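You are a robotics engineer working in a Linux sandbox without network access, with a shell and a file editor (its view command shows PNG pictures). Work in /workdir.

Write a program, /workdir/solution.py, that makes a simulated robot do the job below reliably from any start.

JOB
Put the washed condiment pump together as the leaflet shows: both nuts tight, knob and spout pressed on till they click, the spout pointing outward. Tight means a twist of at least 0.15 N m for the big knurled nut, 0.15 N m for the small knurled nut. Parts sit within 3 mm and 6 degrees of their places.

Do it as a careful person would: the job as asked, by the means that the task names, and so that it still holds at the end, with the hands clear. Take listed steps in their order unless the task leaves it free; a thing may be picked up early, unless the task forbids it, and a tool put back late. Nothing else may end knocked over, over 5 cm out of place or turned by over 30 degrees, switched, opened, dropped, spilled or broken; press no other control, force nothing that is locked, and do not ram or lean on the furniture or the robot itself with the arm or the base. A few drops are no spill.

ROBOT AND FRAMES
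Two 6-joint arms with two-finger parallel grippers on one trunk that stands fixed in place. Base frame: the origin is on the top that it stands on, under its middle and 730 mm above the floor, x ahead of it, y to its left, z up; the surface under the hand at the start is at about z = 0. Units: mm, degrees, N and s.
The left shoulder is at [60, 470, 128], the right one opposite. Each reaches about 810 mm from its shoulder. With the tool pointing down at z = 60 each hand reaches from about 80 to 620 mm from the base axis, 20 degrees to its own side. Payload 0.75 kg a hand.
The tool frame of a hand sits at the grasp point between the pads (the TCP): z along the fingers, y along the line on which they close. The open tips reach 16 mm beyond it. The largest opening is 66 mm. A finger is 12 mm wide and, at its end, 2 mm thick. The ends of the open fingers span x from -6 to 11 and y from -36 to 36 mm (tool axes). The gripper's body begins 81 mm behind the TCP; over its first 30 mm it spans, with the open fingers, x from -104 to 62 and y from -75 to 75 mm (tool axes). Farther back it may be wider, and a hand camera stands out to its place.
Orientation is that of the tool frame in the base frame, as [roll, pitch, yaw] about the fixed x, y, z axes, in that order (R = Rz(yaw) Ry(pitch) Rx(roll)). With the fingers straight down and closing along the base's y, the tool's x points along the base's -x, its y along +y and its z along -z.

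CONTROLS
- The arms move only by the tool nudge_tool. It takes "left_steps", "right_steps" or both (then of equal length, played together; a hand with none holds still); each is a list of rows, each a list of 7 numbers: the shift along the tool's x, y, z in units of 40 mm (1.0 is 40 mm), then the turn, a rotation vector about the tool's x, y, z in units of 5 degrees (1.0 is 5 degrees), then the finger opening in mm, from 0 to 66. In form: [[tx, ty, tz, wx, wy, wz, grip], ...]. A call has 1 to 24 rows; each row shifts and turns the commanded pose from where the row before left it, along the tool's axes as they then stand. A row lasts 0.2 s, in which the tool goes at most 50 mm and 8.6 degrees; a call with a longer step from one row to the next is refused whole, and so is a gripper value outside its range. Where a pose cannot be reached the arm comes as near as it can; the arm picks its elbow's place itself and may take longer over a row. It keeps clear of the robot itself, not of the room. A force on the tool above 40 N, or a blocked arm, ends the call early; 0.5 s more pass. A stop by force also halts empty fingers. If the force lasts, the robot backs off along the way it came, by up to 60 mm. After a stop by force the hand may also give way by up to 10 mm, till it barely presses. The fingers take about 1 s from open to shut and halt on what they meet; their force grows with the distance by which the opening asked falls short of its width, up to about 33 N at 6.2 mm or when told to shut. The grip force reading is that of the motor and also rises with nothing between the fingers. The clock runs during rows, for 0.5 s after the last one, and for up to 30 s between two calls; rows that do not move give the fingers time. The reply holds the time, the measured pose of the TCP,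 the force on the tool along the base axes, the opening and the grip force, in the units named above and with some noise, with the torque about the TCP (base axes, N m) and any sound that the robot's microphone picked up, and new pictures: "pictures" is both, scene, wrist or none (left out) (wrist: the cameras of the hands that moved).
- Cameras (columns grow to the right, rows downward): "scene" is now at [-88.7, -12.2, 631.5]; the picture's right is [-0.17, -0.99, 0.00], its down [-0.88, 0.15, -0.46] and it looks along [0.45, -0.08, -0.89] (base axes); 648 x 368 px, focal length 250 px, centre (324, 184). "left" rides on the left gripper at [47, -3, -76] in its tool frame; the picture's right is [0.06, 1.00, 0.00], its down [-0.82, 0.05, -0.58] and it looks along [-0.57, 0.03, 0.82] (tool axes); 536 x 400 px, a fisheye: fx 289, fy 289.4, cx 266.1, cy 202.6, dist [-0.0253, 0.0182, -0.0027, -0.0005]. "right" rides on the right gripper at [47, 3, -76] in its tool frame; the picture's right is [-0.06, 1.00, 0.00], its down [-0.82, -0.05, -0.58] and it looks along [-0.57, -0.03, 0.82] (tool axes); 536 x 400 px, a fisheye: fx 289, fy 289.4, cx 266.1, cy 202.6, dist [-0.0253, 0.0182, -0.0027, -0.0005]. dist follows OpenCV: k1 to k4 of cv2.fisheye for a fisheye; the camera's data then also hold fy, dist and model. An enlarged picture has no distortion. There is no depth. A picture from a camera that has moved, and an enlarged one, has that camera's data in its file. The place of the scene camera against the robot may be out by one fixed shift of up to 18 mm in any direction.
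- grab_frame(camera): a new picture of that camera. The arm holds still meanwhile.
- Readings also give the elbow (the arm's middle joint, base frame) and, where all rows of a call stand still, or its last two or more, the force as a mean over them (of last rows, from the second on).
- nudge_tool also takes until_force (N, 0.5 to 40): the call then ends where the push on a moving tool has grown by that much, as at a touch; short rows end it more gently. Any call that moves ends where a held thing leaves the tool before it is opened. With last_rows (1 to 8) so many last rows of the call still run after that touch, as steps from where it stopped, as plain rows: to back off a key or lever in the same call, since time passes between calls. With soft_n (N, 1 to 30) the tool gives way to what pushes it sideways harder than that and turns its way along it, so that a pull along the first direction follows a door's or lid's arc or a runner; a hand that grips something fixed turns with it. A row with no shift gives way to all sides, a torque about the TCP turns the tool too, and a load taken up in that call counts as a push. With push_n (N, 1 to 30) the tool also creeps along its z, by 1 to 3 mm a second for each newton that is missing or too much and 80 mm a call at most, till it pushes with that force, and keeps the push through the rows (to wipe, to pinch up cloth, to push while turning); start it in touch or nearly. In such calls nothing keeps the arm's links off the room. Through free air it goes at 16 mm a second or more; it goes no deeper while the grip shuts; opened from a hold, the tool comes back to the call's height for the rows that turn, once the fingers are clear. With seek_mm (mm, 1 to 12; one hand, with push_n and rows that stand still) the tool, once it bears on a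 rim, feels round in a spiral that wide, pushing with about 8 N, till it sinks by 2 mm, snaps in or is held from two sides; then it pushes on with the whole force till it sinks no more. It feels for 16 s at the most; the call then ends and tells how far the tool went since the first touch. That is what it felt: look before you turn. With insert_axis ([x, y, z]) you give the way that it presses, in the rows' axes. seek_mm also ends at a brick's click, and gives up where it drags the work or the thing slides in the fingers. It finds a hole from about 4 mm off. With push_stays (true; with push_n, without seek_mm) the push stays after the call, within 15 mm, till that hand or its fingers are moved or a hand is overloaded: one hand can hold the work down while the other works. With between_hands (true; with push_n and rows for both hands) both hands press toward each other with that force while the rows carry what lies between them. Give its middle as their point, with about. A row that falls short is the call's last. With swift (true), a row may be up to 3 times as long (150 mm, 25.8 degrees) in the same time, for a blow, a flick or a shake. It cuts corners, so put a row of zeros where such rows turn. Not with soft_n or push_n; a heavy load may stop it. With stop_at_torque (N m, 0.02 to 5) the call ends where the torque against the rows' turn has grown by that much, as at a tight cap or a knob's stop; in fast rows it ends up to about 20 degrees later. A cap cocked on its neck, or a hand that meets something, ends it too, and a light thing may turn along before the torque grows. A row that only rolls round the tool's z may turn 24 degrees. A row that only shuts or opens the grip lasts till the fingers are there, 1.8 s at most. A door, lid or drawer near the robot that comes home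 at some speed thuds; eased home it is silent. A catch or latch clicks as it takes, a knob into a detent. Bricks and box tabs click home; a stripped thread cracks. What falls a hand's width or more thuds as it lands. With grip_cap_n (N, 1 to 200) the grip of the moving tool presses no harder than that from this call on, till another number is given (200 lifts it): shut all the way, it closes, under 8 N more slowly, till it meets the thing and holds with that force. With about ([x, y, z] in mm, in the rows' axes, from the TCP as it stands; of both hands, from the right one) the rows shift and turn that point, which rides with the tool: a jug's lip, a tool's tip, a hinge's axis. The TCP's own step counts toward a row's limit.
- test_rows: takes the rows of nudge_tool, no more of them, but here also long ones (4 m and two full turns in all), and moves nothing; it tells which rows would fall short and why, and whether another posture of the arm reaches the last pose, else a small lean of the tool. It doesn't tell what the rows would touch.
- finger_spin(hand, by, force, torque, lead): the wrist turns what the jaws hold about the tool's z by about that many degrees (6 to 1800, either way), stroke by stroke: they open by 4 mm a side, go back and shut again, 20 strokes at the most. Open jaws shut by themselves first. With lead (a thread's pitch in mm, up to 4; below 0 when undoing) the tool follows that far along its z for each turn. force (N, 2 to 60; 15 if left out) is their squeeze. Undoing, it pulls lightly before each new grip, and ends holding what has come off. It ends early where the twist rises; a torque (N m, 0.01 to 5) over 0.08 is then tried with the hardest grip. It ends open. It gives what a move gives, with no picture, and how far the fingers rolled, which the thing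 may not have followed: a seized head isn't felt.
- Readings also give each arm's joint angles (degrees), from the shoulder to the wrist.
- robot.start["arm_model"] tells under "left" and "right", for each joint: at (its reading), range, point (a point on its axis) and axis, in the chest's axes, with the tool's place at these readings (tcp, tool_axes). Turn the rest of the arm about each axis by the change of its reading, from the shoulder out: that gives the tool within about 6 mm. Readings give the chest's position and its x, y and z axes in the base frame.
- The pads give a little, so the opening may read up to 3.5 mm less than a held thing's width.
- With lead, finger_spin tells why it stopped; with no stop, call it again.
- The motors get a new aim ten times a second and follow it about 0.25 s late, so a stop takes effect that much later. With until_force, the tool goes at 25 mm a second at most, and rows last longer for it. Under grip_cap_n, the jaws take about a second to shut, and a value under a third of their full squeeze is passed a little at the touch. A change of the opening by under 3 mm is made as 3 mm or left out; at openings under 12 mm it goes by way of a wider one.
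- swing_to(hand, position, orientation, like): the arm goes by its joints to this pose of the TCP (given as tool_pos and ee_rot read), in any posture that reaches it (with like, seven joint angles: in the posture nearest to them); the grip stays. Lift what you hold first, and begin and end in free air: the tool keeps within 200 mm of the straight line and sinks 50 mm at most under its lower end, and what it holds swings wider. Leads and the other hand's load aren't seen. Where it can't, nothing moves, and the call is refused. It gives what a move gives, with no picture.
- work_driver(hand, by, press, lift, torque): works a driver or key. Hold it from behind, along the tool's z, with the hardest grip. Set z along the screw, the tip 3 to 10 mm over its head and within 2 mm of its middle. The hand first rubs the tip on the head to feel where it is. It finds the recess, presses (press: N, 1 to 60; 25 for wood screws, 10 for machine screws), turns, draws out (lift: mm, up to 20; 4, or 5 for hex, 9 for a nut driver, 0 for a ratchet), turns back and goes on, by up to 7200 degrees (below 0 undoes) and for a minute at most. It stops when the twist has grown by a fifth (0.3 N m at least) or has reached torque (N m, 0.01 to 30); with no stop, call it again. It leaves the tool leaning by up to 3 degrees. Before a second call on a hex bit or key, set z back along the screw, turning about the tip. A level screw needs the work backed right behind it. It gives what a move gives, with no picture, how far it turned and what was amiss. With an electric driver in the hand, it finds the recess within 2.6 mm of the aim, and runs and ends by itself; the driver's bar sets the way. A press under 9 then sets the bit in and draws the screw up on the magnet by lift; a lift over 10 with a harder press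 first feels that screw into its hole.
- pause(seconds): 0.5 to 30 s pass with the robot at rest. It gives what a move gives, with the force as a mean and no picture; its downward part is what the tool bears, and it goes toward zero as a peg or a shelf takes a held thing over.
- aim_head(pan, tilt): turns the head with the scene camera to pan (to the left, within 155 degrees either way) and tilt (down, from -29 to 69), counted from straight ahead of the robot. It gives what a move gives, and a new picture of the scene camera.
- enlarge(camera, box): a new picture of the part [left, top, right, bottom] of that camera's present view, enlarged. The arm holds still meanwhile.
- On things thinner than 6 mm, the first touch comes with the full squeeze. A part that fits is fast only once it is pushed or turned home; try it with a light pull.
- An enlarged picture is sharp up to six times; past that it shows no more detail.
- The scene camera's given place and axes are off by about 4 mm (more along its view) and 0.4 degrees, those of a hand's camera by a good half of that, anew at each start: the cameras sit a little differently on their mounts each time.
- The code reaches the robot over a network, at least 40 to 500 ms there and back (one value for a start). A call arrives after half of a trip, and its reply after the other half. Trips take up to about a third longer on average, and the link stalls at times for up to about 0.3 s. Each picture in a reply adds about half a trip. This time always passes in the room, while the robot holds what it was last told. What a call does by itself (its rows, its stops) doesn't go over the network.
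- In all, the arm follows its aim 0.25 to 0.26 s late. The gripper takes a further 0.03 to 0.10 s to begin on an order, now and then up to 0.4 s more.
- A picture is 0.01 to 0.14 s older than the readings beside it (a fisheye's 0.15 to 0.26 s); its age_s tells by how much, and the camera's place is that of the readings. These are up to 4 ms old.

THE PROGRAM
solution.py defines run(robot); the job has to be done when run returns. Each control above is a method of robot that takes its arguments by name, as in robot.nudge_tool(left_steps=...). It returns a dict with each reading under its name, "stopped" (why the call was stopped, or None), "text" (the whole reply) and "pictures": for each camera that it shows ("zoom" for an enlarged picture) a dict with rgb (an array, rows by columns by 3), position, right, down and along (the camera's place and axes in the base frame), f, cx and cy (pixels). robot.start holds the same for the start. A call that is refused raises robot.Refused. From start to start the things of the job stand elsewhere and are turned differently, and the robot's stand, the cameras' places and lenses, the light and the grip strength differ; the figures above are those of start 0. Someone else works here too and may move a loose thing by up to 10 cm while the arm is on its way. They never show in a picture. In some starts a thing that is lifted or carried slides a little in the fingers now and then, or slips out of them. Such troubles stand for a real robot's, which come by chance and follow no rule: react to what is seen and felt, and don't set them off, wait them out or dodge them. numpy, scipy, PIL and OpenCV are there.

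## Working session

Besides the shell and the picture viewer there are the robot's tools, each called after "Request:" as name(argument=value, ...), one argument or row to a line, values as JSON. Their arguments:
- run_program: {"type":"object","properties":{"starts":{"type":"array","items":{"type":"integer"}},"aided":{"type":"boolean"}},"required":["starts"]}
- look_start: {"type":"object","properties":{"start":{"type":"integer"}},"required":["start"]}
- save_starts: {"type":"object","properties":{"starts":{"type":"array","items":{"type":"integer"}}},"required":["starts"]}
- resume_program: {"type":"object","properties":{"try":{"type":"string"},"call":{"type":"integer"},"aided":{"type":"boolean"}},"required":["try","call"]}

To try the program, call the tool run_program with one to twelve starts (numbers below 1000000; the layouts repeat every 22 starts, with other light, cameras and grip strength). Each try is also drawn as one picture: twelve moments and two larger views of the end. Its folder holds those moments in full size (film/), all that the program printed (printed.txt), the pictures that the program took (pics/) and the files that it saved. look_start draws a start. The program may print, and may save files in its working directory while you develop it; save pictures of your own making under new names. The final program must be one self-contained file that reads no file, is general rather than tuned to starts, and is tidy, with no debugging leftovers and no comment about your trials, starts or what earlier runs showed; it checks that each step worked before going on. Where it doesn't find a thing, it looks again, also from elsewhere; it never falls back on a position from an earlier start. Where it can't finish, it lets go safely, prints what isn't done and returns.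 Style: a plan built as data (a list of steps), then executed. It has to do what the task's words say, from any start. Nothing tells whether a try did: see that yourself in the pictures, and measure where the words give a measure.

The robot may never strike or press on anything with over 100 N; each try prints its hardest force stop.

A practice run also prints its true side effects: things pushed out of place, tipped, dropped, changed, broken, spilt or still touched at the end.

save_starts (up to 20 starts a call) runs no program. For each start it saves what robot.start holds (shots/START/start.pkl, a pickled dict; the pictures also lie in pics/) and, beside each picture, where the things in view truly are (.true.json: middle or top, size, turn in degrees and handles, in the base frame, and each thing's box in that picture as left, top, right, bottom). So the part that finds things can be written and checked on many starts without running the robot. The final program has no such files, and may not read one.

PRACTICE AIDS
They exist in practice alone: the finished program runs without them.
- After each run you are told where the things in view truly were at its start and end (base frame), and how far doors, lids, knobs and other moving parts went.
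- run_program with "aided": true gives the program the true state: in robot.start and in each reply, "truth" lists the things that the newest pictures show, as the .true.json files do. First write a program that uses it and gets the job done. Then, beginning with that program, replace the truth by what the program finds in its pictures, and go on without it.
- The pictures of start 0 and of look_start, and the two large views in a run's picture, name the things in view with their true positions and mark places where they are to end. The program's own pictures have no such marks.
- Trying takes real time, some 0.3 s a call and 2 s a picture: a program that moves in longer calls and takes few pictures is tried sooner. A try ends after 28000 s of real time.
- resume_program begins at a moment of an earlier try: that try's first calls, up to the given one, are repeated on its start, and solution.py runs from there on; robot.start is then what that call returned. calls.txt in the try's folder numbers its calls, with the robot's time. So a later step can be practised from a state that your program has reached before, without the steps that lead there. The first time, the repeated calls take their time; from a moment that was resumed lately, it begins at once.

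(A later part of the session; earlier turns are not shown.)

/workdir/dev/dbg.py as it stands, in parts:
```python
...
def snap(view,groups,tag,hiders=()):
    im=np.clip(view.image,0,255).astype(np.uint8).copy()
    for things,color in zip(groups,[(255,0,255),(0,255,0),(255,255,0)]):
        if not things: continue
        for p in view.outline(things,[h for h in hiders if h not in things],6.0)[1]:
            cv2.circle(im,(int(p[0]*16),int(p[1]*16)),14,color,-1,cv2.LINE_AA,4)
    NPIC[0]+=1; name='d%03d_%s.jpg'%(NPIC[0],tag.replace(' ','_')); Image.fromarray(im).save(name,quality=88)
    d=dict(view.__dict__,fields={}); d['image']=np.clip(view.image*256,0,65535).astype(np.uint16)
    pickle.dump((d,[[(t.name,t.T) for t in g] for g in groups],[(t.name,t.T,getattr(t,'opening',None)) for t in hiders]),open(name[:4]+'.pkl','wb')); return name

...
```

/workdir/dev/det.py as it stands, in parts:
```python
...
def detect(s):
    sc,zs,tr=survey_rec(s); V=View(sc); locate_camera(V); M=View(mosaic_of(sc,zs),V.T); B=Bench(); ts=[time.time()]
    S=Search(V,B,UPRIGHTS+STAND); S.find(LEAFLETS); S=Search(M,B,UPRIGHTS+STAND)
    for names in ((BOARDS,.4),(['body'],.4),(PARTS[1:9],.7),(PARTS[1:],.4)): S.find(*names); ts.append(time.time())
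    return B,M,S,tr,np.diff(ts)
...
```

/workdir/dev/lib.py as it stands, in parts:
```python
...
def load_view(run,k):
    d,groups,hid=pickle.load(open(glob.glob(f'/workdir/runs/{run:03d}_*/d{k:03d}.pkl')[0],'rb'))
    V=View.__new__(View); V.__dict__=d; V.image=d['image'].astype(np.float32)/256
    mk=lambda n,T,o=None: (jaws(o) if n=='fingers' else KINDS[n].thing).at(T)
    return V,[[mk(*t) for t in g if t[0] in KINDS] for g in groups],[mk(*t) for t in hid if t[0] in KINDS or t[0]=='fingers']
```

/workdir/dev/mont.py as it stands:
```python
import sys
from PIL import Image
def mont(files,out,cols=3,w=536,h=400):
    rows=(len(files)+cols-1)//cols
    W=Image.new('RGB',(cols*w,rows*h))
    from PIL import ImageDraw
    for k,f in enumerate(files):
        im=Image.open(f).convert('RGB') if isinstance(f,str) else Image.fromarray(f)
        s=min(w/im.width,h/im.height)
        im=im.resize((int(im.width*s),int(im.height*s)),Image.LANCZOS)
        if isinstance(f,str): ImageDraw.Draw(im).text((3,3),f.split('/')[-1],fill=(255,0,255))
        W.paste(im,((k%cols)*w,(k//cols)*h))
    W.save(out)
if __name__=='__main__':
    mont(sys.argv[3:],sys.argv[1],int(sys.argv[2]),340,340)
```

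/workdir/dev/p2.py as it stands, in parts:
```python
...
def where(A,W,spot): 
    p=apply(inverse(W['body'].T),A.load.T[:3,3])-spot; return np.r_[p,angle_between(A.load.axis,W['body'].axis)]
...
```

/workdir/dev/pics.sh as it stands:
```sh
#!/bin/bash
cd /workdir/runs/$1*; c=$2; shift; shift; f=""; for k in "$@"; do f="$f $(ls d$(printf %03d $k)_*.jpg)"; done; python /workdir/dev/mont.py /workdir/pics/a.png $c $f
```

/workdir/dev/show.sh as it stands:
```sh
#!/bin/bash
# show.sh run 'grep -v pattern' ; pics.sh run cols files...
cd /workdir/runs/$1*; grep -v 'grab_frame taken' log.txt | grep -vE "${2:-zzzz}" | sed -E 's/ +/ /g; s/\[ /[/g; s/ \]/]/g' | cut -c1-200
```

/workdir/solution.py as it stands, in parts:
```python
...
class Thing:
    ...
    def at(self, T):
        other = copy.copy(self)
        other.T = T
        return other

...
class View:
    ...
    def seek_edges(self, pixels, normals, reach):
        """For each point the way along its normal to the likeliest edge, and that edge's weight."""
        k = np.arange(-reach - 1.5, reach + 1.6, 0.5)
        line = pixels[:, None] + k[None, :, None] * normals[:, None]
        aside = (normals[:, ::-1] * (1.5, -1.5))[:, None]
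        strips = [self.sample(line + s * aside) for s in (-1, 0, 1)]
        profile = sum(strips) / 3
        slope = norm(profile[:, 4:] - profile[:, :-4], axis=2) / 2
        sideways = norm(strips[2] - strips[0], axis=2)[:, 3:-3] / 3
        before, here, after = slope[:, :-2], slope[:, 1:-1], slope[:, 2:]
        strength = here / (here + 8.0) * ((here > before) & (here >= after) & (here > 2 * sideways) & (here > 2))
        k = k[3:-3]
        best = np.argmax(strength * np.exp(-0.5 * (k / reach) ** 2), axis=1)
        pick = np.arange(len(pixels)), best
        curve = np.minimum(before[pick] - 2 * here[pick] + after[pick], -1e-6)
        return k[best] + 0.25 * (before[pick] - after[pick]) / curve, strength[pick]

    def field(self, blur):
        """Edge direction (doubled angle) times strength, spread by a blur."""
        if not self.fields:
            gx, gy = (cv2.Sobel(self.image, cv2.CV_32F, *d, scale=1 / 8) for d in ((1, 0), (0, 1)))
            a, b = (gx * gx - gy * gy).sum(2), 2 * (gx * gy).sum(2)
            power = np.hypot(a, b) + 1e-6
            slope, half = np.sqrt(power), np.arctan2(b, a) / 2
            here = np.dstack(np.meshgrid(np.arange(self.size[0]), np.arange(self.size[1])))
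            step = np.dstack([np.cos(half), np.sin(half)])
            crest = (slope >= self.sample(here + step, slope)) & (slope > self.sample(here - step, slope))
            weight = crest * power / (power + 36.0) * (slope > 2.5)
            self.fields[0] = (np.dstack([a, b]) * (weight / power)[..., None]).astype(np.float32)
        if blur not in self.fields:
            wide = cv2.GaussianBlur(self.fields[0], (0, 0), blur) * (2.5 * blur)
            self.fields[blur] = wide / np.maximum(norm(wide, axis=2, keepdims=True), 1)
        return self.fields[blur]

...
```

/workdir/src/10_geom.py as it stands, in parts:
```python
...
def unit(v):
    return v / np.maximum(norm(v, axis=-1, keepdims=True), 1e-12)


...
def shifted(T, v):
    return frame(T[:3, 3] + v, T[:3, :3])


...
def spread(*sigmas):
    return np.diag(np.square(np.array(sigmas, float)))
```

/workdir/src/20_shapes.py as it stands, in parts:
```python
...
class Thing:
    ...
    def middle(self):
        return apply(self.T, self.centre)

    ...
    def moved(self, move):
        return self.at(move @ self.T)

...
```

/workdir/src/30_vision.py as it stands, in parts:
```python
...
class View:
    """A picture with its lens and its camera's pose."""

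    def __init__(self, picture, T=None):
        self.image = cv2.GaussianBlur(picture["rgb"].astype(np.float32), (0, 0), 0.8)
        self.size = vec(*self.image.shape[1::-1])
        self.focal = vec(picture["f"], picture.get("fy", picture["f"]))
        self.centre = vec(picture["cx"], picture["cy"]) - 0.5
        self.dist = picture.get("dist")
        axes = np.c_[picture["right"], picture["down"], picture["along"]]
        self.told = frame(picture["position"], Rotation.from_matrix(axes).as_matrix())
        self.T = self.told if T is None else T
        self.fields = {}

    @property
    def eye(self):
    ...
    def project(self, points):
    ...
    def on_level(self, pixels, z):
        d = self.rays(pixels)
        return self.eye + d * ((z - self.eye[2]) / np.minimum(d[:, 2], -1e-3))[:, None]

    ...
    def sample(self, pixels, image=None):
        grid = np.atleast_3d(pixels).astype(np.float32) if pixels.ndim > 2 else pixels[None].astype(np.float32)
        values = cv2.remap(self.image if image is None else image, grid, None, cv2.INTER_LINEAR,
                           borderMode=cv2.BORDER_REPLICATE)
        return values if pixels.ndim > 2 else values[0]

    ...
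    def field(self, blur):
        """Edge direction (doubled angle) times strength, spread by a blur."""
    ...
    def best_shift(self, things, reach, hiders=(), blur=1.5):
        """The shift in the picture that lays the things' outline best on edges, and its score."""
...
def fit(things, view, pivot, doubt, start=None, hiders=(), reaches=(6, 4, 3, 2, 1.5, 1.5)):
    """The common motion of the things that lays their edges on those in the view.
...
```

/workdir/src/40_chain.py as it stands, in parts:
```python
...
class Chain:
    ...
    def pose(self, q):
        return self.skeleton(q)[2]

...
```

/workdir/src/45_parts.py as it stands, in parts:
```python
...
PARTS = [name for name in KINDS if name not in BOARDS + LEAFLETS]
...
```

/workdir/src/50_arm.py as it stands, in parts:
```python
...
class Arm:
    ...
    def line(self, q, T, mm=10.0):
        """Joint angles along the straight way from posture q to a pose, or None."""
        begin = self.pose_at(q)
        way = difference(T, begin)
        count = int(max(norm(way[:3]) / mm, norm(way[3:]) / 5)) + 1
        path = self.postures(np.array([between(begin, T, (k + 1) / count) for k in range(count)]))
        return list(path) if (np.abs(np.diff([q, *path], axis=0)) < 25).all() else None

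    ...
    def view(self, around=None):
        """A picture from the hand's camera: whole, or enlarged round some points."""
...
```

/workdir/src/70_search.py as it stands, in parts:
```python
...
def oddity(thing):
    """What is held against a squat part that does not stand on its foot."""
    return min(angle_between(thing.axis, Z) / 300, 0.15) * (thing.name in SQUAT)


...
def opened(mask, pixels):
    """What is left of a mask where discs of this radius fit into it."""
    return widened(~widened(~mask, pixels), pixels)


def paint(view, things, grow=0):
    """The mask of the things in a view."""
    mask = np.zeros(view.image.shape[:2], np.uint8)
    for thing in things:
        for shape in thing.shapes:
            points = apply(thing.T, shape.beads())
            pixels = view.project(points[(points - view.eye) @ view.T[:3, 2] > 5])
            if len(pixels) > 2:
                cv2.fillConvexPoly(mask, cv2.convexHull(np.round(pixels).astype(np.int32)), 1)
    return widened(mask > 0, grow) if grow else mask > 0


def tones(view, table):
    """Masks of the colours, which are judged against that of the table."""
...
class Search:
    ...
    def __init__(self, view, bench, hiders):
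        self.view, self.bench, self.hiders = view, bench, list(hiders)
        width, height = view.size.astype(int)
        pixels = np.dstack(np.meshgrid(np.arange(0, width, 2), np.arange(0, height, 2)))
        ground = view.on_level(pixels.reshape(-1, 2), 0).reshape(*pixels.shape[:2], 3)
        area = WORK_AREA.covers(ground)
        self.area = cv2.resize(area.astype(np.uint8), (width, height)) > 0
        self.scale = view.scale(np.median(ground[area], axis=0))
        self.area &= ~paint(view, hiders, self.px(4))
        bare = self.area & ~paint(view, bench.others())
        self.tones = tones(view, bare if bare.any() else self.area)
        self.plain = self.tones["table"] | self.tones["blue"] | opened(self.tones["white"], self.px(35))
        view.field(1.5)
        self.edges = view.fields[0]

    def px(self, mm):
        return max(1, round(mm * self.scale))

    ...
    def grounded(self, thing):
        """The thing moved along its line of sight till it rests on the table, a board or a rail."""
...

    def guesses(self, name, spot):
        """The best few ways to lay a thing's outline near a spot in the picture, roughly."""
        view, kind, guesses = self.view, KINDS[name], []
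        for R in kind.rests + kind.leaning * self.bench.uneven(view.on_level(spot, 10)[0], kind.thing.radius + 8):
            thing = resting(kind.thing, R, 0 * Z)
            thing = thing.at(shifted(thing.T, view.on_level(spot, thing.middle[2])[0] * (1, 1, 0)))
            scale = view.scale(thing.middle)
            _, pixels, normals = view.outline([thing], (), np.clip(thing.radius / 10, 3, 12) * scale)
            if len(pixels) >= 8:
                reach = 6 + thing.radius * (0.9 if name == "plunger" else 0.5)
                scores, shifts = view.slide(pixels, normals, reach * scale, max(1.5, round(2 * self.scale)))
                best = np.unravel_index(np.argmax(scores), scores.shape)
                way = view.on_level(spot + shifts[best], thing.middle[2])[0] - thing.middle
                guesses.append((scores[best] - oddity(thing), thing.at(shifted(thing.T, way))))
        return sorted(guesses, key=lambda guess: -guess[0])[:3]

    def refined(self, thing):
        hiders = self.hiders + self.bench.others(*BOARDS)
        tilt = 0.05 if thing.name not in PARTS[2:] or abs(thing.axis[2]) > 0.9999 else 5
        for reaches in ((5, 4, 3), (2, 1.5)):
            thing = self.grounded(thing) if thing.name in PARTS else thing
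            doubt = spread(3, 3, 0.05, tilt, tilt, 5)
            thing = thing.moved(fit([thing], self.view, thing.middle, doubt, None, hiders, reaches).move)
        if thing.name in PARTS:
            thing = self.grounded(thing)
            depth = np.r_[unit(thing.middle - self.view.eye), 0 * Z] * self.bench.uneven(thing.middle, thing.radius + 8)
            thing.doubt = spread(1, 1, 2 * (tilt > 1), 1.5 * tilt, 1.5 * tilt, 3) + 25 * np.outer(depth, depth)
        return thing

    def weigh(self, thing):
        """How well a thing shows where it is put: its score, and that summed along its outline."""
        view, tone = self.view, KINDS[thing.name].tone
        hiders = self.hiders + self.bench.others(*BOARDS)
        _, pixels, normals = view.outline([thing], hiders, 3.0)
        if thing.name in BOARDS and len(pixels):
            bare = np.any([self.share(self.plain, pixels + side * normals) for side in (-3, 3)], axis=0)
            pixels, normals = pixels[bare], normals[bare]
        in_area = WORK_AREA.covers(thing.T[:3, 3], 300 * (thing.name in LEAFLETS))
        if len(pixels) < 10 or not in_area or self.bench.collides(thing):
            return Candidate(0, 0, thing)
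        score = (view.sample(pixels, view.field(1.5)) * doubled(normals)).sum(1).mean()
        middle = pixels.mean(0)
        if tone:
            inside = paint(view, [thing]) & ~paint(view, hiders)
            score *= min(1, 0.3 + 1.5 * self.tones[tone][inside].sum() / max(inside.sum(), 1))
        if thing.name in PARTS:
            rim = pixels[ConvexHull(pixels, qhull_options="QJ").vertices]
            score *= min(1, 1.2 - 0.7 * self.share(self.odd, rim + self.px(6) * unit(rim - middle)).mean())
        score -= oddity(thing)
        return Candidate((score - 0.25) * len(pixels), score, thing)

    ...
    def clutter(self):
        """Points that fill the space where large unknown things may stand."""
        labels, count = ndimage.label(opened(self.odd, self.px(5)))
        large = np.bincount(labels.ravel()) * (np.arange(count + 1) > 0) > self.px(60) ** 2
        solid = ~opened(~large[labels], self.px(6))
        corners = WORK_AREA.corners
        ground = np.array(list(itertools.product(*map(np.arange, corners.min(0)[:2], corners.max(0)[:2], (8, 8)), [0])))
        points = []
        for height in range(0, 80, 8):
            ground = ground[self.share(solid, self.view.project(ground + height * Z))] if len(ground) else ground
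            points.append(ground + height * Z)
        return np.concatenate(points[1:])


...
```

View /workdir/pics/a.png

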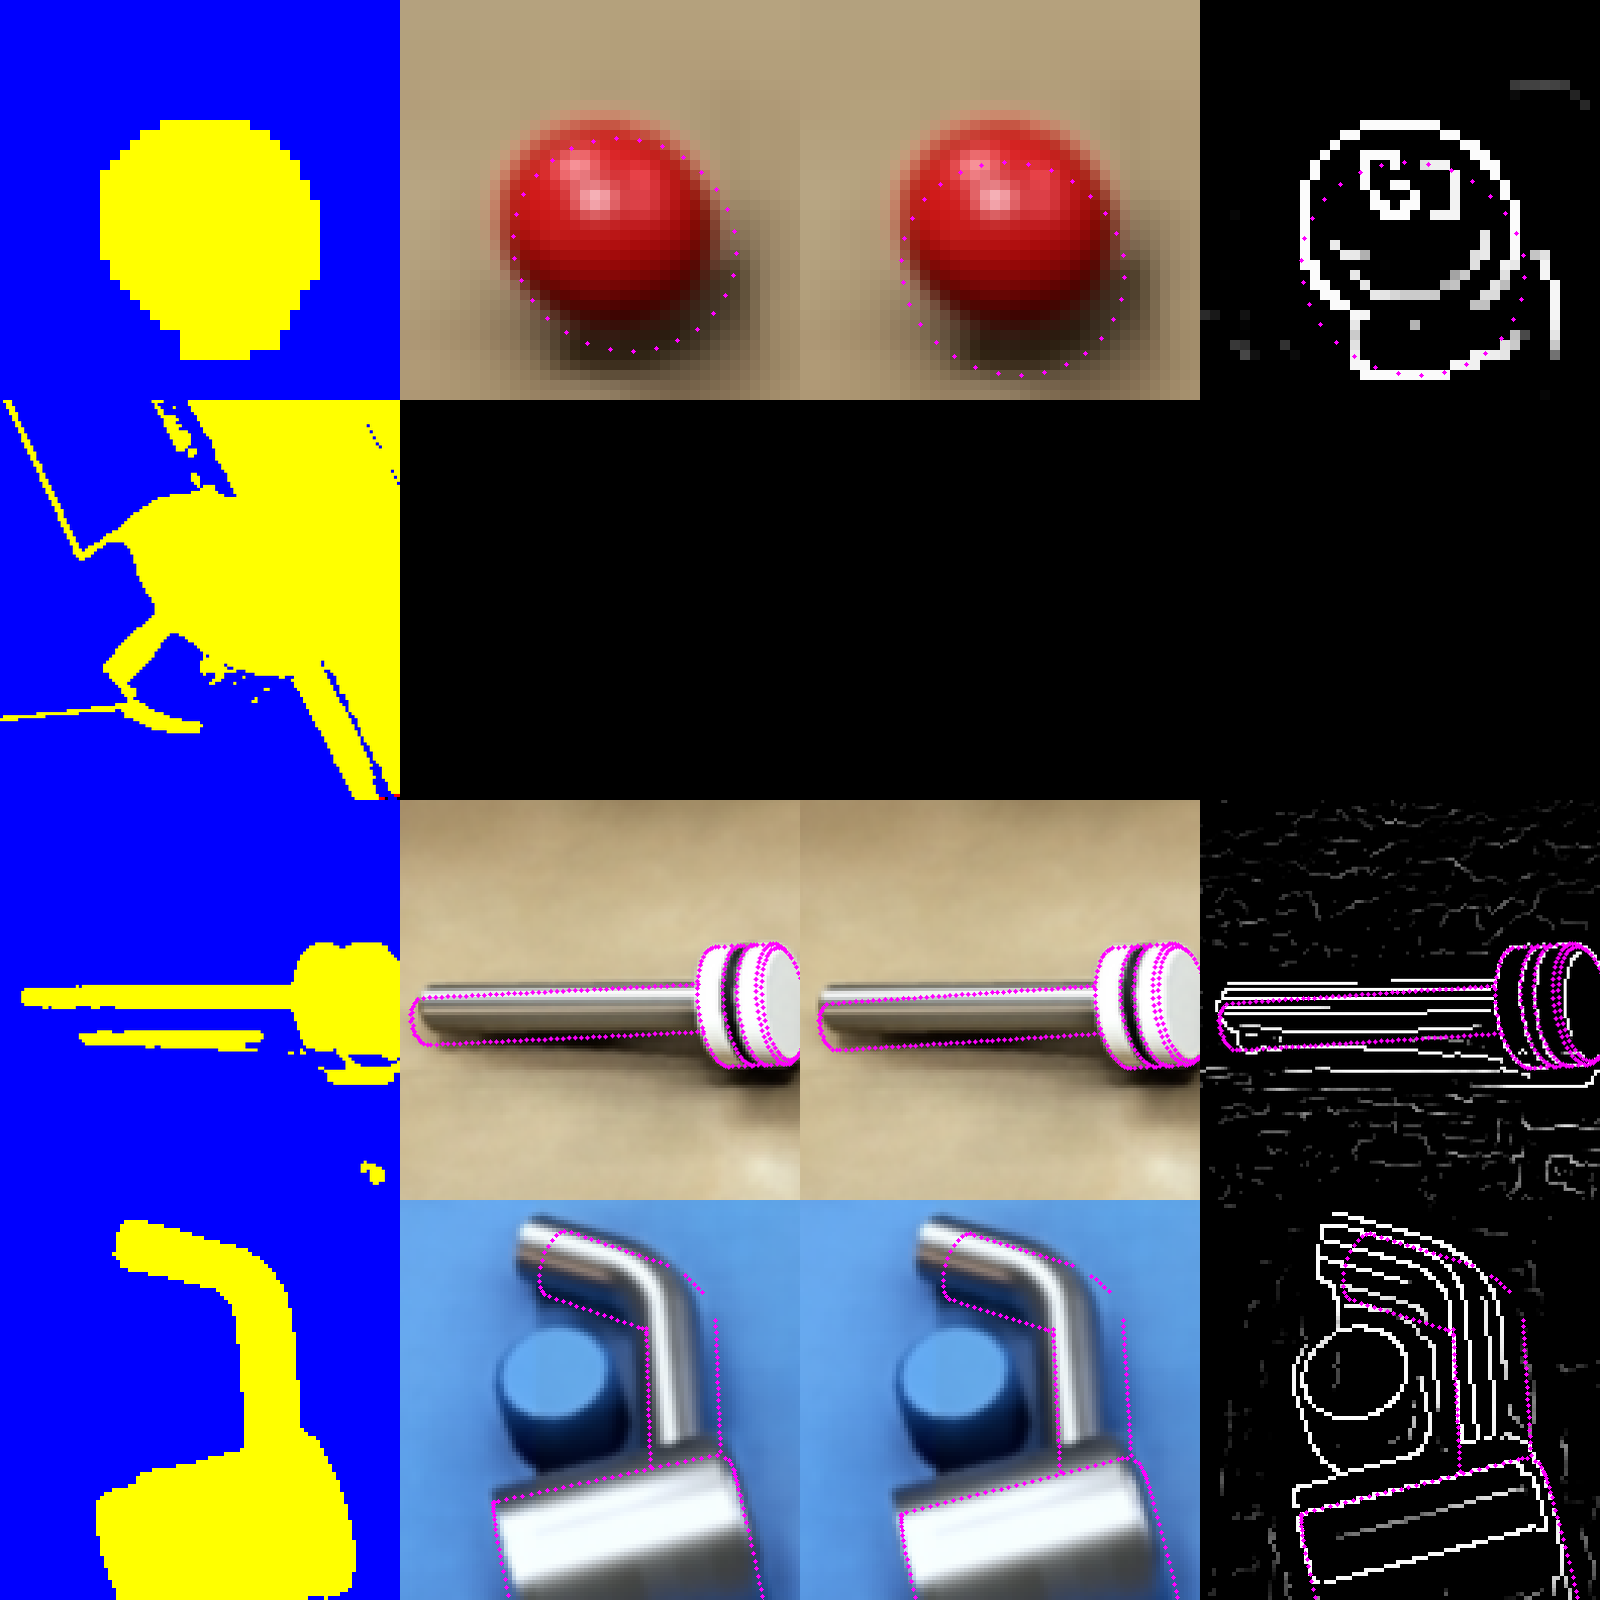

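```bash
cd /workdir; cp dev/30_vision_old.txt src/30_vision.py; python - <<'E'
p='src/30_vision.py'; s=open(p).read()
s=s.replace('''        self.fields = {}

    @property''','''        self.emphasis = np.ones(self.image.shape[:2], np.float32)
        self.fields = {}

    @property''')
s=s.replace('''        k = k[3:-3]
''','''        strength, k = strength * self.sample(line[:, 3:-3], self.emphasis), k[3:-3]
''')
s=s.replace("weight = crest * power / (power + 36.0) * (slope > 2.5)","weight = crest * power / (power + 36.0) * (slope > 2.5) * self.emphasis")
s=s.replace('''    """A picture with its lens and its camera's pose."""''','''    """A picture with its lens and its camera's pose. emphasis tells how much an edge counts at each pixel."""''')
open(p,'w').write(s)

p='src/70_search.py'; s=open(p).read()
s=s.replace('''def paint(view, things, grow=0):''','''def expanses(mask, pixels):
    """The pieces of a mask that are larger than a square of this side."""
    labels = ndimage.label(mask)[0]
    return mask & (np.bincount(labels.ravel()) > pixels ** 2)[labels]


def paint(view, things, grow=0):''')
s=s.replace('''opened(self.tones["white"], self.px(35))
        view.field(1.5)''','''expanses(self.tones["white"], self.px(80))
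        kinds = np.argmax([self.tones[tone] for tone in ("table", "blue", "red", "yellow")] + [~self.plain], axis=0)
        borders = cv2.morphologyEx(kinds.astype(np.uint8), cv2.MORPH_GRADIENT, np.ones((5, 5), np.uint8)) > 0
        view.emphasis, view.fields = np.where(borders, 1, 0.5).astype(np.float32), {}
        view.field(1.5)''')
s=s.replace('''        labels, count = ndimage.label(opened(self.odd, self.px(5)))
        large = np.bincount(labels.ravel()) * (np.arange(count + 1) > 0) > self.px(60) ** 2
        solid = ~opened(~large[labels], self.px(6))''','''        solid = ~opened(~expanses(opened(self.odd, self.px(5)), self.px(60)), self.px(6))''')
old=s[s.index('        for reaches in ((5, 4, 3), (2, 1.5)):'):s.index('        if thing.name in PARTS:\n            thing = self.grounded(thing)')]
new='''        for reaches in ((4, 3, 2), (2, 1.5)):
            thing = self.grounded(thing) if thing.name in PARTS else thing
            thing = self.slid(thing, self.view.best_shift([thing], self.px(2), hiders)[0])
            doubt = spread(3, 3, 0.05, tilt, tilt, 5)
            thing = thing.moved(fit([thing], self.view, thing.middle, doubt, None, hiders, reaches).move)
'''
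s=s.replace(old,new)
s=s.replace('''    def guesses(self, name, spot):''','''    def slid(self, thing, shift):
        """The thing moved on its level, so that it shifts by so much in the picture."""
        goal = self.view.on_level(self.view.project(thing.middle) + shift, thing.middle[2])[0]
        return thing.at(shifted(thing.T, goal - thing.middle))

    def guesses(self, name, spot):''')
s=s.replace('''                way = view.on_level(spot + shifts[best], thing.middle[2])[0] - thing.middle
                guesses.append((scores[best] - oddity(thing), thing.at(shifted(thing.T, way))))''','''                guesses.append((scores[best] - oddity(thing), self.slid(thing, shifts[best])))''')
s=s.replace("rim + self.px(6) * unit(rim - middle)","rim + self.px(3) * unit(rim - middle)")
open(p,'w').write(s)
p='dev/det.py'; s=open(p).read()
s=s.replace("(PARTS[1:9],.7),(PARTS[1:],.4)","(PARTS[1:9],.6),(PARTS[1:],.35)").replace("a<.5:","a<.42:").replace("a<.7:","a<.55:")
open(p,'w').write(s)
p='dev/lib.py'; s=open(p).read()
s=s.replace("V.image=d['image'].astype(np.float32)/256","V.image=d['image'].astype(np.float32)/256; V.emphasis=np.ones(V.image.shape[:2],np.float32)")
open(p,'w').write(s)
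p='dev/dbg.py'; s=open(p).read()
s=s.replace("d=dict(view.__dict__,fields={})","d=dict(view.__dict__,fields={},emphasis=None)")
open(p,'w').write(s)
E
cd dev; export OMP_NUM_THREADS=1 OPENBLAS_NUM_THREADS=1; time python det.py
```

```text
0 [ 6.  2. 10. 11.] 
1 [ 6.  2.  9. 12.] 
3 [ 5.  2. 10. 12.] 
2 [ 5.  2.  8. 14.] knob MISSING
5 [ 5.  2.  9. 15.] 
4 [ 5.  2. 10. 16.] knob [-1.  4.  3.] tilt 54/0 a0.68
7 [ 5.  2.  9. 11.] 
6 [ 5.  3. 10. 17.] drying board [-5.  2. -0.] tilt 0/0 a0.68
8 [ 5.  2.  9. 11.] 
9 [ 6.  3.  9. 12.] plunger [-4. -2.  2.] tilt 99/96 a0.58
10 [ 5.  2. 11. 12.] inlet ball [ 7.  0. -8.] tilt 0/0 a0.64; spout [-4. -1.  2.] tilt 86/92 a0.67; leaflet [ 494. -153.    0.] 0.55
11 [ 5.  2.  9. 15.] 
13 [ 5.  2.  9. 11.] 
12 [ 6.  2.  9. 16.] knob [-4. -1.  4.] tilt 61/0 a0.66; spout [-7. -0.  4.] tilt 86/92 a0.46
14 [ 5.  2.  9. 14.] spout [ 1. -1. -5.] tilt 78/79 a0.58
15 [ 6.  2. 11. 13.] 
16 [ 5.  2.  9. 12.] 
17 [ 5.  3. 11. 13.] 
18 [ 6.  2. 10. 11.] second collar [0. 1. 1.] tilt 35/28 a0.95
19 [ 5.  2. 10. 12.] second collar MISSING
real	5m9.637s
user	9m59.122s
sys	0m2.463s
```

```bash
cd /workdir; cat dev/p3.py; ls runs/031_start0 | grep -v '^d[0-9]' ; for r in 029 031 033 035 037 039 040; do f=runs/${r}_start0/solution.py; [ -f $f ] && { echo "== $r"; awk '/^def run/{buf=""} {buf=buf"\n"$0} END{print buf}' $f | head -24 | cut -c1-330; }; done; grep -h "TEXT" runs/03[89]*/log.txt runs/04*/log.txt | grep -v "grab_frame taken" | sed -E 's/^\[[^]]*\]//' | sed -E 's/[0-9.]+/N/g' | sort | uniq -c | sort -rn | head -20 | cut -c1-220
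```

```text
def run(robot):
    L=Link(robot); A=Arm(L,'right')
    T=frame((364,-190,160),turn(Z*80)@DOWN)
    r=L('swing_to',hand='right',position=T[:3,3].tolist(),orientation=Rotation.from_matrix(T[:3,:3]).as_euler('xyz',True).tolist()); A.aim=T
    A.lag=vec(0,-.5,-.45,0,0,0)
    for z in (20,0,10,0): A.glide(shifted(T,z*Z),learn=.3)
    log(A.lag); lag0=A.lag.copy()
    rng=np.random.default_rng(1); Rw=turn(Z*A.q[0]); rec=[]
    foot=lambda: apply(A.read_pose,(0,0,30))
    def J(js):
        q=A.q; M=A.chain.jacobian(q); return (M[:3]+np.radians(np.cross(M[3:].T,foot()-A.read_pose[:3,3])).T)[:,js]
    def move(dq,fr,kick=0):
        q=A.q; s=np.sign(dq)*(np.abs(dq)>.02); P=lambda d:A.chain.pose(q+A.lag+d)
        A.play(([P(dq+s*kick)] if kick>0 else [P(s*kick),P(s*kick),P(s*kick/2)] if kick<0 else [])+[P(dq+s*fr)]*2+[P(dq)]); return A.q-q
    for name,js,fr,kick in (('wrist',[3,4],vec(0,0,0,.12,.2,0),0),('wristkick',[3,4],vec(0,0,0,.05,.1,0),.4),('wristback',[3,4],vec(0,0,0,.08,.15,0),-.8),('waist',[0,4],vec(.1,0,0,0,.3,0),0)):
        log(name)
        for t in range(7):
            goal=apply(T,(0,0,30))+rng.uniform(-1.5,1.5,3)*(1,1,0); E=[]
            for k in range(7):
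                e=goal-foot(); E.append((e@Rw)[:2])
                if norm(e[:2])<.3: break
                dq=np.zeros(6); dq[js]=np.linalg.solve(J(js)[:2],e[:2]); got=move(dq,fr,kick); rec.append((name,dq,got))
            p=foot(); dq=np.zeros(6); dq[1]=-5/J([1])[2,0]; q=A.q
            A.play([A.chain.pose(q+A.lag+dq*s+vec(0,.45,0,0,0,0)) for s in (0,.33,.66,1)]); d=(foot()-p)@Rw
            log('  ',' '.join('%.1f,%.1f'%tuple(e) for e in E),'| down',d)
            A.glide(shifted(T,(0,0,0)),learn=0)
    pickle.dump(rec,open('rec.pkl','wb'))
calls.txt
film
film.png
log.txt
moves.pkl
pics
printed.txt
solution.py
state_plate.pkl
state_plate1.pkl
state_plate_held.pkl
state_snut.pkl
state_snut_held.pkl
== 029

def run(robot):
    L=Link(robot); B=Bench(); H=Hands(L,B); A=H.arms[0]
    B.things=known_world(0); B.things['leaflet']=KINDS['leaflet'].thing.at(frame((516.6,-170.3,1.7),turn(Z*-0.4)@turn(Y*119.5)))
    for a in H.arms: H.wake(a)
    H.calibrate(A); save('cal',H)
    c=fetch(H,'inlet ball',BARREL+106*Z,MOUTH); lower(H,A,BARREL+110*Z); A.settle(H.over(A,MOUTH,-1),mm=1.5); done(H,A,'inlet ball',BARREL+18*Z,27); save('ball',H)
    c=fetch(H,'spring',BARREL+68*Z,MOUTH); H.enter(A,MOUTH._replace(slack=1.2)); lower(H,A,BARREL+68*Z); done(H,A,'spring',BARREL+18*Z,36); save('spring',H)
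    c=fetch(H,'plunger',BARREL+78*Z,MOUTH); save('plunger_held',H); H.enter(A,MOUTH); lower(H,A,BARREL+82*Z); done(H,A,'plunger',BARREL+76*Z,24)
    V=A.view(np.concatenate([t.beads() for t in B.pump])); H.eyes.see_pump(A,V); H.eyes.see_fitted(A,V,'plunger',5); log(apply(inverse(B.things['body'].T),B.things['plunger'].T[:3,3])); save('plunger',H)
== 031

def run(robot):
    H=restore(robot,'029_start0/state_plunger.pkl'); A=H.arms[0]; B=H.bench
    E1=Entry('body',RISER+128*Z,RISER,.7); E2=Entry('body',BARREL+107*Z,BARREL,.7)
    c=fetch(H,'cover plate',85*Z,Entry('body',175*Z,0*Z,5)); save('plate_held',H)
    lower(H,A,145*Z); H.enter(A,E1); save('plate1',H); H.enter(A,E2); lower(H,A,88*Z,4); done(H,A,'cover plate',85*Z,66); look_fitted(H,A,'cover plate'); save('plate',H)
    c=fetch(H,'small nut',RISER+100*Z,RTOP); save('snut_held',H); H.enter(A,RTOP); lower(H,A,RISER+114*Z,4); done(H,A,'small nut',RISER+105*Z,41); look_fitted(H,A,'small nut'); save('snut',H)
    E=Entry('plunger',97.5*Z,17*Z,.4)
    c=fetch(H,'big nut',BARREL+100*Z,ROD); save('bnut_held',H)
== 033

def run(robot):
    H=restore(robot,'031_start0/state_snut_held.pkl'); A=H.arms[0]; B=H.bench; E=RTOP; rng=np.random.default_rng(0); res={}
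    for name,alpha,d,sgn in (('t10',10,1.5,1),('t10b',10,1.5,-1),('t6',6,1.2,1)):
      for k in range(7):
        err=rng.normal(0,.5,3)*(1,1,0); low=unit(A.tool[:3,0]*(1,1,0))*sgn
        P=lambda h,dd,a: tilted(H,A,E,h,dd,a,low,err)
        A.glide(P(10,d,alpha),5); A.glide(P(5,d,alpha),2.5); o0=H.offset(A,E)
        through(A,[(P(-1.5,d,alpha),4),(P(-2.5,-1.2,alpha),4),(P(-4,-.5,0),5),(P(-5,0,0),2)],learn=0); o1=H.offset(A,E); F=A.reading('ft_force')
        H.look_in(A,E); o2=H.offset(A,E); ok=o2[2]<-2.2
        log('TRIAL',name,ok,'start',np.array([o0@low,o0@np.cross(Z,low),o0[2]]),'end',o1,o2,F,'lean %.1f'%angle_between(A.load.axis,Z),B.things['body'].T[:2,3]); res.setdefault(name,[]).append(bool(ok))
        A.glide(P(8,0,0),4)
    log(res)
== 035

def run(robot):
    H=restore(robot,'034_start0/state_snut_tight.pkl'); A=H.arms[0]; B=H.bench; nominal(H,'small nut',RISER+93*Z); nominal(H,'plunger',BARREL+76.2*Z)
    name='big nut'
    c=fetch(H,name,BARREL+100*Z,ROD); save('bnut_held',H); E=ROD._replace(lead=17*Z)
    A.glide(H.over(A,ROD,15)); A.glide(H.over(A,E,6,3.5),5)
    for h in (2,-2,-5,-8):
        A.glide(H.over(A,E,h,3.5),1.5,learn=0); log('PROBE',h,H.offset(A,E),A.reading('ft_force'))
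    H.look_in(A,E); truths(H,'plunger','big knurled nut'); A.glide(H.over(A,E,8,3.5),5)
    H.enter(A,E); save('bnut_rod',H)
    H.enter(A,Entry('body',BARREL+107*Z,0*Z,1,(0,5))); lower(H,A,BARREL+100*Z,3); done(H,A,name,BARREL+99*Z,56); look_fitted(H,A,name); truths(H,'big knurled nut'); save('bnut',H)
== 037

def run(robot):
    H=restore(robot,'036_start0/state_bnut.pkl'); A=H.arms[0]; B=H.bench; name='big nut'; yaw=A.q[0]
    A.grip=58; T=nut_pose(H,name,yaw); H.go(A,backed(T,70)); A.glide(backed(T,4)); A.settle(T,0*Z); save('at_bnut',H)
    for tq,by in ((.12,1400),(.17,60),(.25,60),(.35,60)):
        spin(H,A,by=by,force=15,torque=tq,lead=2); look_fitted(H,A,name,4); truths(H,'pump body','big knurled nut')
    A.glide(shifted(A.tool,70*Z)); nominal(H,name,BARREL+93*Z); save('bnut_tight',H)
    name='outlet ball'; c=fetch(H,name,RISER+127*Z,RTOP); A.glide(H.over(A,RTOP,3)); A.settle(H.over(A,RTOP,-1),mm=1); done(H,A,name,RISER+118*Z,22); look_fitted(H,A,name); truths(H,'outlet ball'); save('oball',H)
    name='spout'; c=fetch(H,name,RISER+110*Z,RTOP); save('spout_held',H)
== 039

def run(robot):
    H=restore(robot,'038_start0/state_bnut_seated.pkl'); A=H.arms[0]; B=H.bench
    A.glide(shifted(A.tool,80*Z)); nominal(H,'big nut',BARREL+93*Z)
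    name='outlet ball'; c=fetch(H,name,RISER+127*Z,RTOP); A.glide(H.over(A,RTOP,3)); A.settle(H.over(A,RTOP,-1),mm=1); done(H,A,name,RISER+117*Z,22); look_fitted(H,A,name); truths(H,'outlet ball'); save('oball',H)
    name='spout'; c=fetch(H,name,RISER+110*Z,RTOP); save('spout_held',H)
    H.enter(A,RTOP); save('spout_in',H)
    for k in range(10):
        A.glide(shifted(A.tool,-4*Z),2,learn=0); V=H.look_in(A,RTOP); log('PUSH',apply(inverse(B.things['body'].T),A.load.T[:3,3]),A.reading('ft_force')); truths(H,'pump body','pump spout')
        if abs(A.reading('ft_force')[2])>20: break
== 040

def run(robot):
    H=restore(robot,'039_start0/state_spout_in.pkl'); A=H.arms[0]; B=H.bench; name='spout'
    lower(H,A,RISER+116*Z); done(H,A,name,RISER+117*Z,40); look_fitted(H,A,name,1); truths(H,'pump body','pump spout')
    A.grip=0
    top=lambda h: frame(apply(B.things[name].T,36*Z)+(TIP+h)*Z-turn(Z*A.q[0])@DOWN@PAD,turn(Z*A.q[0])@DOWN)
    H.go(A,top(25)); H.eyes.take_bearings(A); look_fitted(H,A,name,1); A.glide(top(3)); A.settle(top(2),mm=1); save('over_spout',H)
    T=top(0)
    for k in range(1,14):
        A.trace([shifted(T,-3*k*Z)],2,ease=False) if k==1 else A.play([shifted(A.aim,-3*Z)]*2); log('PUSH',3*k,difference(A.tool,T),A.reading('ft_force')); 
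        H.link('grab_frame',camera='right'); truths(H,'pump body','pump spout')
        if A.reading('ft_force')[2]>30: break
    A.glide(shifted(T,30*Z),learn=0); look_fitted(H,A,name,4); truths(H,'pump body','pump spout'); save('spout',H)
      2  TEXT nudge_tool heard: snap
      1  TEXT nudge_tool stopped in row N (right hand): the torque grew by the amount asked; the commanded pose is now the measured one
```

```bash
cd /workdir; dev/show.sh 038 'inch miss|  pump |grip ' | cut -c1-170 | head -70; dev/show.sh 040 'inch miss|  pump ' | grep -E "PUSH|TEXT|FITTED|LOWERED" | cut -c1-150;  dev/show.sh 041 'inch miss|  pump ' | grep -E "PUSH|TEXT|FITTED|LOWERED" | cut -c1-150; tail -5 runs/038*/calls.txt | cut -c1-200
```

```text
[269 7s] see_fitted big nut 0.65 [0.03 0.09 -0. 0.11 0.06 0.] d002_see_fitted_big_nut.jpg
[269 7s] FITTED big nut [-32.96 0.14 99.36] 0.0 body [361.61 -210.43 -0.] -7.2
[269 7s] TRUTH pump body [362.0, -210.0, 64.0] -7.0 0 [0.0, 128.0]
[269 7s] TRUTH big knurled nut [330.0, -206.0, 110.0] -33.0 0 [99.0, 120.0]
[271 15s] STROKE False 279.384543596546 [0.06 0.01 0.08 0.14 0.11 279.38] [0.1 0.02 0.06] [-0.9 -0.6 -3.1]
[274 19s] see_fitted big nut 0.62 [-0.12 -0.13 0.02 0.11 0.17 0.] d004_see_fitted_big_nut.jpg
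[274 19s] FITTED big nut [-33.11 -0.14 97.47] 0.1 body [361.82 -208.98 -0.08] -4.3
[274 19s] TRUTH pump body [362.0, -210.0, 64.0] -7.0 0 [0.0, 128.0]
[274 19s] TRUTH big knurled nut [329.0, -206.0, 108.0] 45.0 0 [98.0, 119.0]
[276 28s] STROKE False 558.7801256902067 [0.08 0.09 0.13 0.14 -0.36 279.4] [0.12 -0.36 0.04] [0.8 1.6 -2.9]
[280 35s] see_fitted big nut 0.65 [-0.1 -0.16 0.02 0.13 0.3 0.] d006_see_fitted_big_nut.jpg
[280 35s] FITTED big nut [-33.08 -0.17 95.92] 0.3 body [358.74 -211.52 -0.08] -6.1
[280 35s] TRUTH pump body [359.0, -211.0, 64.0] -6.0 0 [0.0, 128.0]
[280 35s] TRUTH big knurled nut [326.0, -208.0, 107.0] 127.0 0 [96.0, 117.0]
[282 45s] STROKE False 838.1033452853343 [0.23 0.1 0.03 0.17 -0.45 279.32] [0.1 0.06 0.] [4.1 4.1 0.2]
[287 52s] see_fitted big nut 0.53 [-0.13 -0.12 0.02 0.04 0.12 0.] d008_see_fitted_big_nut.jpg
[287 52s] FITTED big nut [-33.12 -0.13 94.37] 0.1 body [361.83 -212.46 0.06] -4.6
[287 52s] TRUTH pump body [362.0, -212.0, 64.0] -4.0 0 [0.0, 128.0]
[287 52s] TRUTH big knurled nut [329.0, -210.0, 105.0] -148.0 0 [94.0, 115.0]
[289 63s] STOPPED nudge_tool stopped in row 13 (right hand): the torque grew by the amount asked; the commanded pose is now the measured one
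[289 63s] TEXT nudge_tool stopped in row 13 (right hand): the torque grew by the amount asked; the commanded pose is now the measured one
[289 63s] STROKE True 1115.2990828200363 [-0.22 0.1 0.09 0.28 0.08 277.2] [-0.28 0.13 -0.08] [1.9 2.4 0.9]
[294 69s] see_fitted big nut 0.80 [0.07 -0.08 0.27 0.18 -0.01 0.] d010_see_fitted_big_nut.jpg
[294 69s] FITTED big nut [-32.92 -0.07 93.07] 0.3 body [360.35 -211.71 0.34] -4.8
[294 69s] TRUTH pump body [360.0, -212.0, 64.0] -5.0 0 [0.0, 128.0]
[294 69s] TRUTH big knurled nut [327.0, -209.0, 103.0] -62.0 0 [93.0, 114.0]
[294 69s] SAVED bnut_seated call 294
[296 74s] glide miss [0.02 0. 5.02 0.12 -0.12 -0.01] F [-3. -1. 5.7]
[298 78s] TWIST 3 0.18830749464942148 [-0.07 0.46 0.29] [-1.2 -1.2 8.8]
[298 78s] TRUTH pump body [360.0, -212.0, 64.0] -5.0 0 [0.0, 128.0]
[298 78s] TRUTH big knurled nut [327.0, -209.0, 103.0] -62.0 0 [93.0, 114.0]
[300 81s] TWIST 6 2.092221344331322 [0.13 -0.02 0.5] [-2.8 -3.9 2.4]
[300 81s] TRUTH pump body [361.0, -211.0, 64.0] -5.0 0 [0.0, 128.0]
[300 81s] TRUTH big knurled nut [328.0, -209.0, 103.0] -64.0 0 [93.0, 114.0]
[302 85s] TWIST 9 4.610314765238606 [-0.05 0.02 0.6] [-2.6 -2.9 3.2]
[302 85s] TRUTH pump body [361.0, -212.0, 64.0] -6.0 0 [0.0, 128.0]
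[302 85s] TRUTH big knurled nut [328.0, -208.0, 103.0] -66.0 0 [93.0, 114.0]
[369 142s] LOWERED [0.62 0.36 6.05]
[372 147s] FITTED spout [37.68 -0.19 115.93] 0.9 body [361.29 -211.37 0.23] -4.2
[376 156s] FITTED spout [37.54 -0.25 116.02] 0.8 body [360.41 -212.03 -0.1] -4.2
[380 162s] PUSH 3 [-0.83 0.83 -0.11 0.49 -0.14 0.46] [6.4 4.8 2.9]
[382 164s] PUSH 6 [-0.91 0.72 -0.08 0.71 -0.39 0.39] [4.4 4.5 6.2]
[384 167s] PUSH 9 [-0.92 0.71 -0.06 0.87 -0.61 0.33] [1.7 2.4 9.6]
[386 169s] PUSH 12 [-1.11 0.61 -0.05 1.26 -1.12 0.36] [2. 2.3 11.8]
[388 171s] PUSH 15 [-1.18 0.51 0. 1.55 -1.48 0.33] [0.6 0.6 15.4]
[390 174s] PUSH 18 [-1.16 0.51 0. 1.61 -1.53 0.27] [-1.4 -0.5 17.]
[392 177s] PUSH 21 [-1.18 0.47 0. 1.8 -1.86 0.22] [-1.4 0.6 18.8]
[394 179s] PUSH 24 [-1.18 0.47 -0.08 1.91 -1.99 0.21] [-3.5 -1.4 21.9]
[396 182s] TEXT nudge_tool heard: snap
[396 182s] PUSH 27 [-1.58 0.26 -1.17 2.03 -2.16 0.15] [-5.2 -3.1 26.7]
[398 184s] PUSH 30 [-1.55 0.27 -1.14 2.21 -2.38 0.14] [-5.9 -3.2 31.5]
[401 189s] FITTED spout [37.25 -0.16 113.98] 0.1 body [359.88 -211.35 -0.2] -4.2
[422 80s] LOWERED [-0.13 -0.3 0.04]
[425 84s] FITTED first collar [-33.05 -0.02 113.92] 0.2 body [360.22 -211.18 0.05] -4.4
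[447 133s] LOWERED [0.59 0.43 -0.2]
[450 137s] FITTED second collar [-33.02 0.1 129.21] 0.3 body [359.95 -212.28 -0.28] -4.5
[474 187s] LOWERED [0.95 0.88 5.64]
[477 191s] FITTED knob [-32.67 1.02 163.61] 0.8 body [360.63 -210.72 0.04] -4.4
[480 195s] FITTED knob [-32.81 0.71 163.13] 0.8 body [360.52 -210.87 0.03] -4.4
[483 200s] PUSH 3 [-0.6 -0.86 2.2 0.61 -0.73 -0.04] [4.3 4.2 7.2]
[485 203s] PUSH 6 [-0.99 -1.05 2.13 0.86 -0.97 -0.] [3.6 3.8 9.1]
[487 206s] PUSH 9 [-0.97 -0.97 2.14 1.17 -1.37 0.01] [3. 3.1 11.8]
[489 210s] PUSH 12 [-0.67 -0.69 2.06 1.46 -1.68 0.04] [2.7 2.4 14.7]
[491 213s] TEXT nudge_tool heard: snap
[491 213s] PUSH 15 [-0.29 -0.7 0.99 1.77 -1.99 0.] [0.8 1. 18.2]
[493 216s] PUSH 18 [-0.07 -0.5 1.01 2.06 -2.34 0.04] [0.5 -0.3 21.7]
[495 220s] PUSH 21 [0.16 -0.39 1.33 2.26 -2.54 0.03] [-1.1 -1. 26.8]
[497 223s] PUSH 24 [0.26 -0.4 1.33 2.49 -2.78 0.01] [-1.1 -0.5 31.1]
[500 228s] FITTED knob [-32.74 0.58 162.49] 0.9 body [361.32 -210.82 -0.] -4.4
298 561.6 s grab_frame
299 562.8 s nudge_tool
300 562.9 s grab_frame
301 564.1 s nudge_tool
302 564.2 s grab_frame
```

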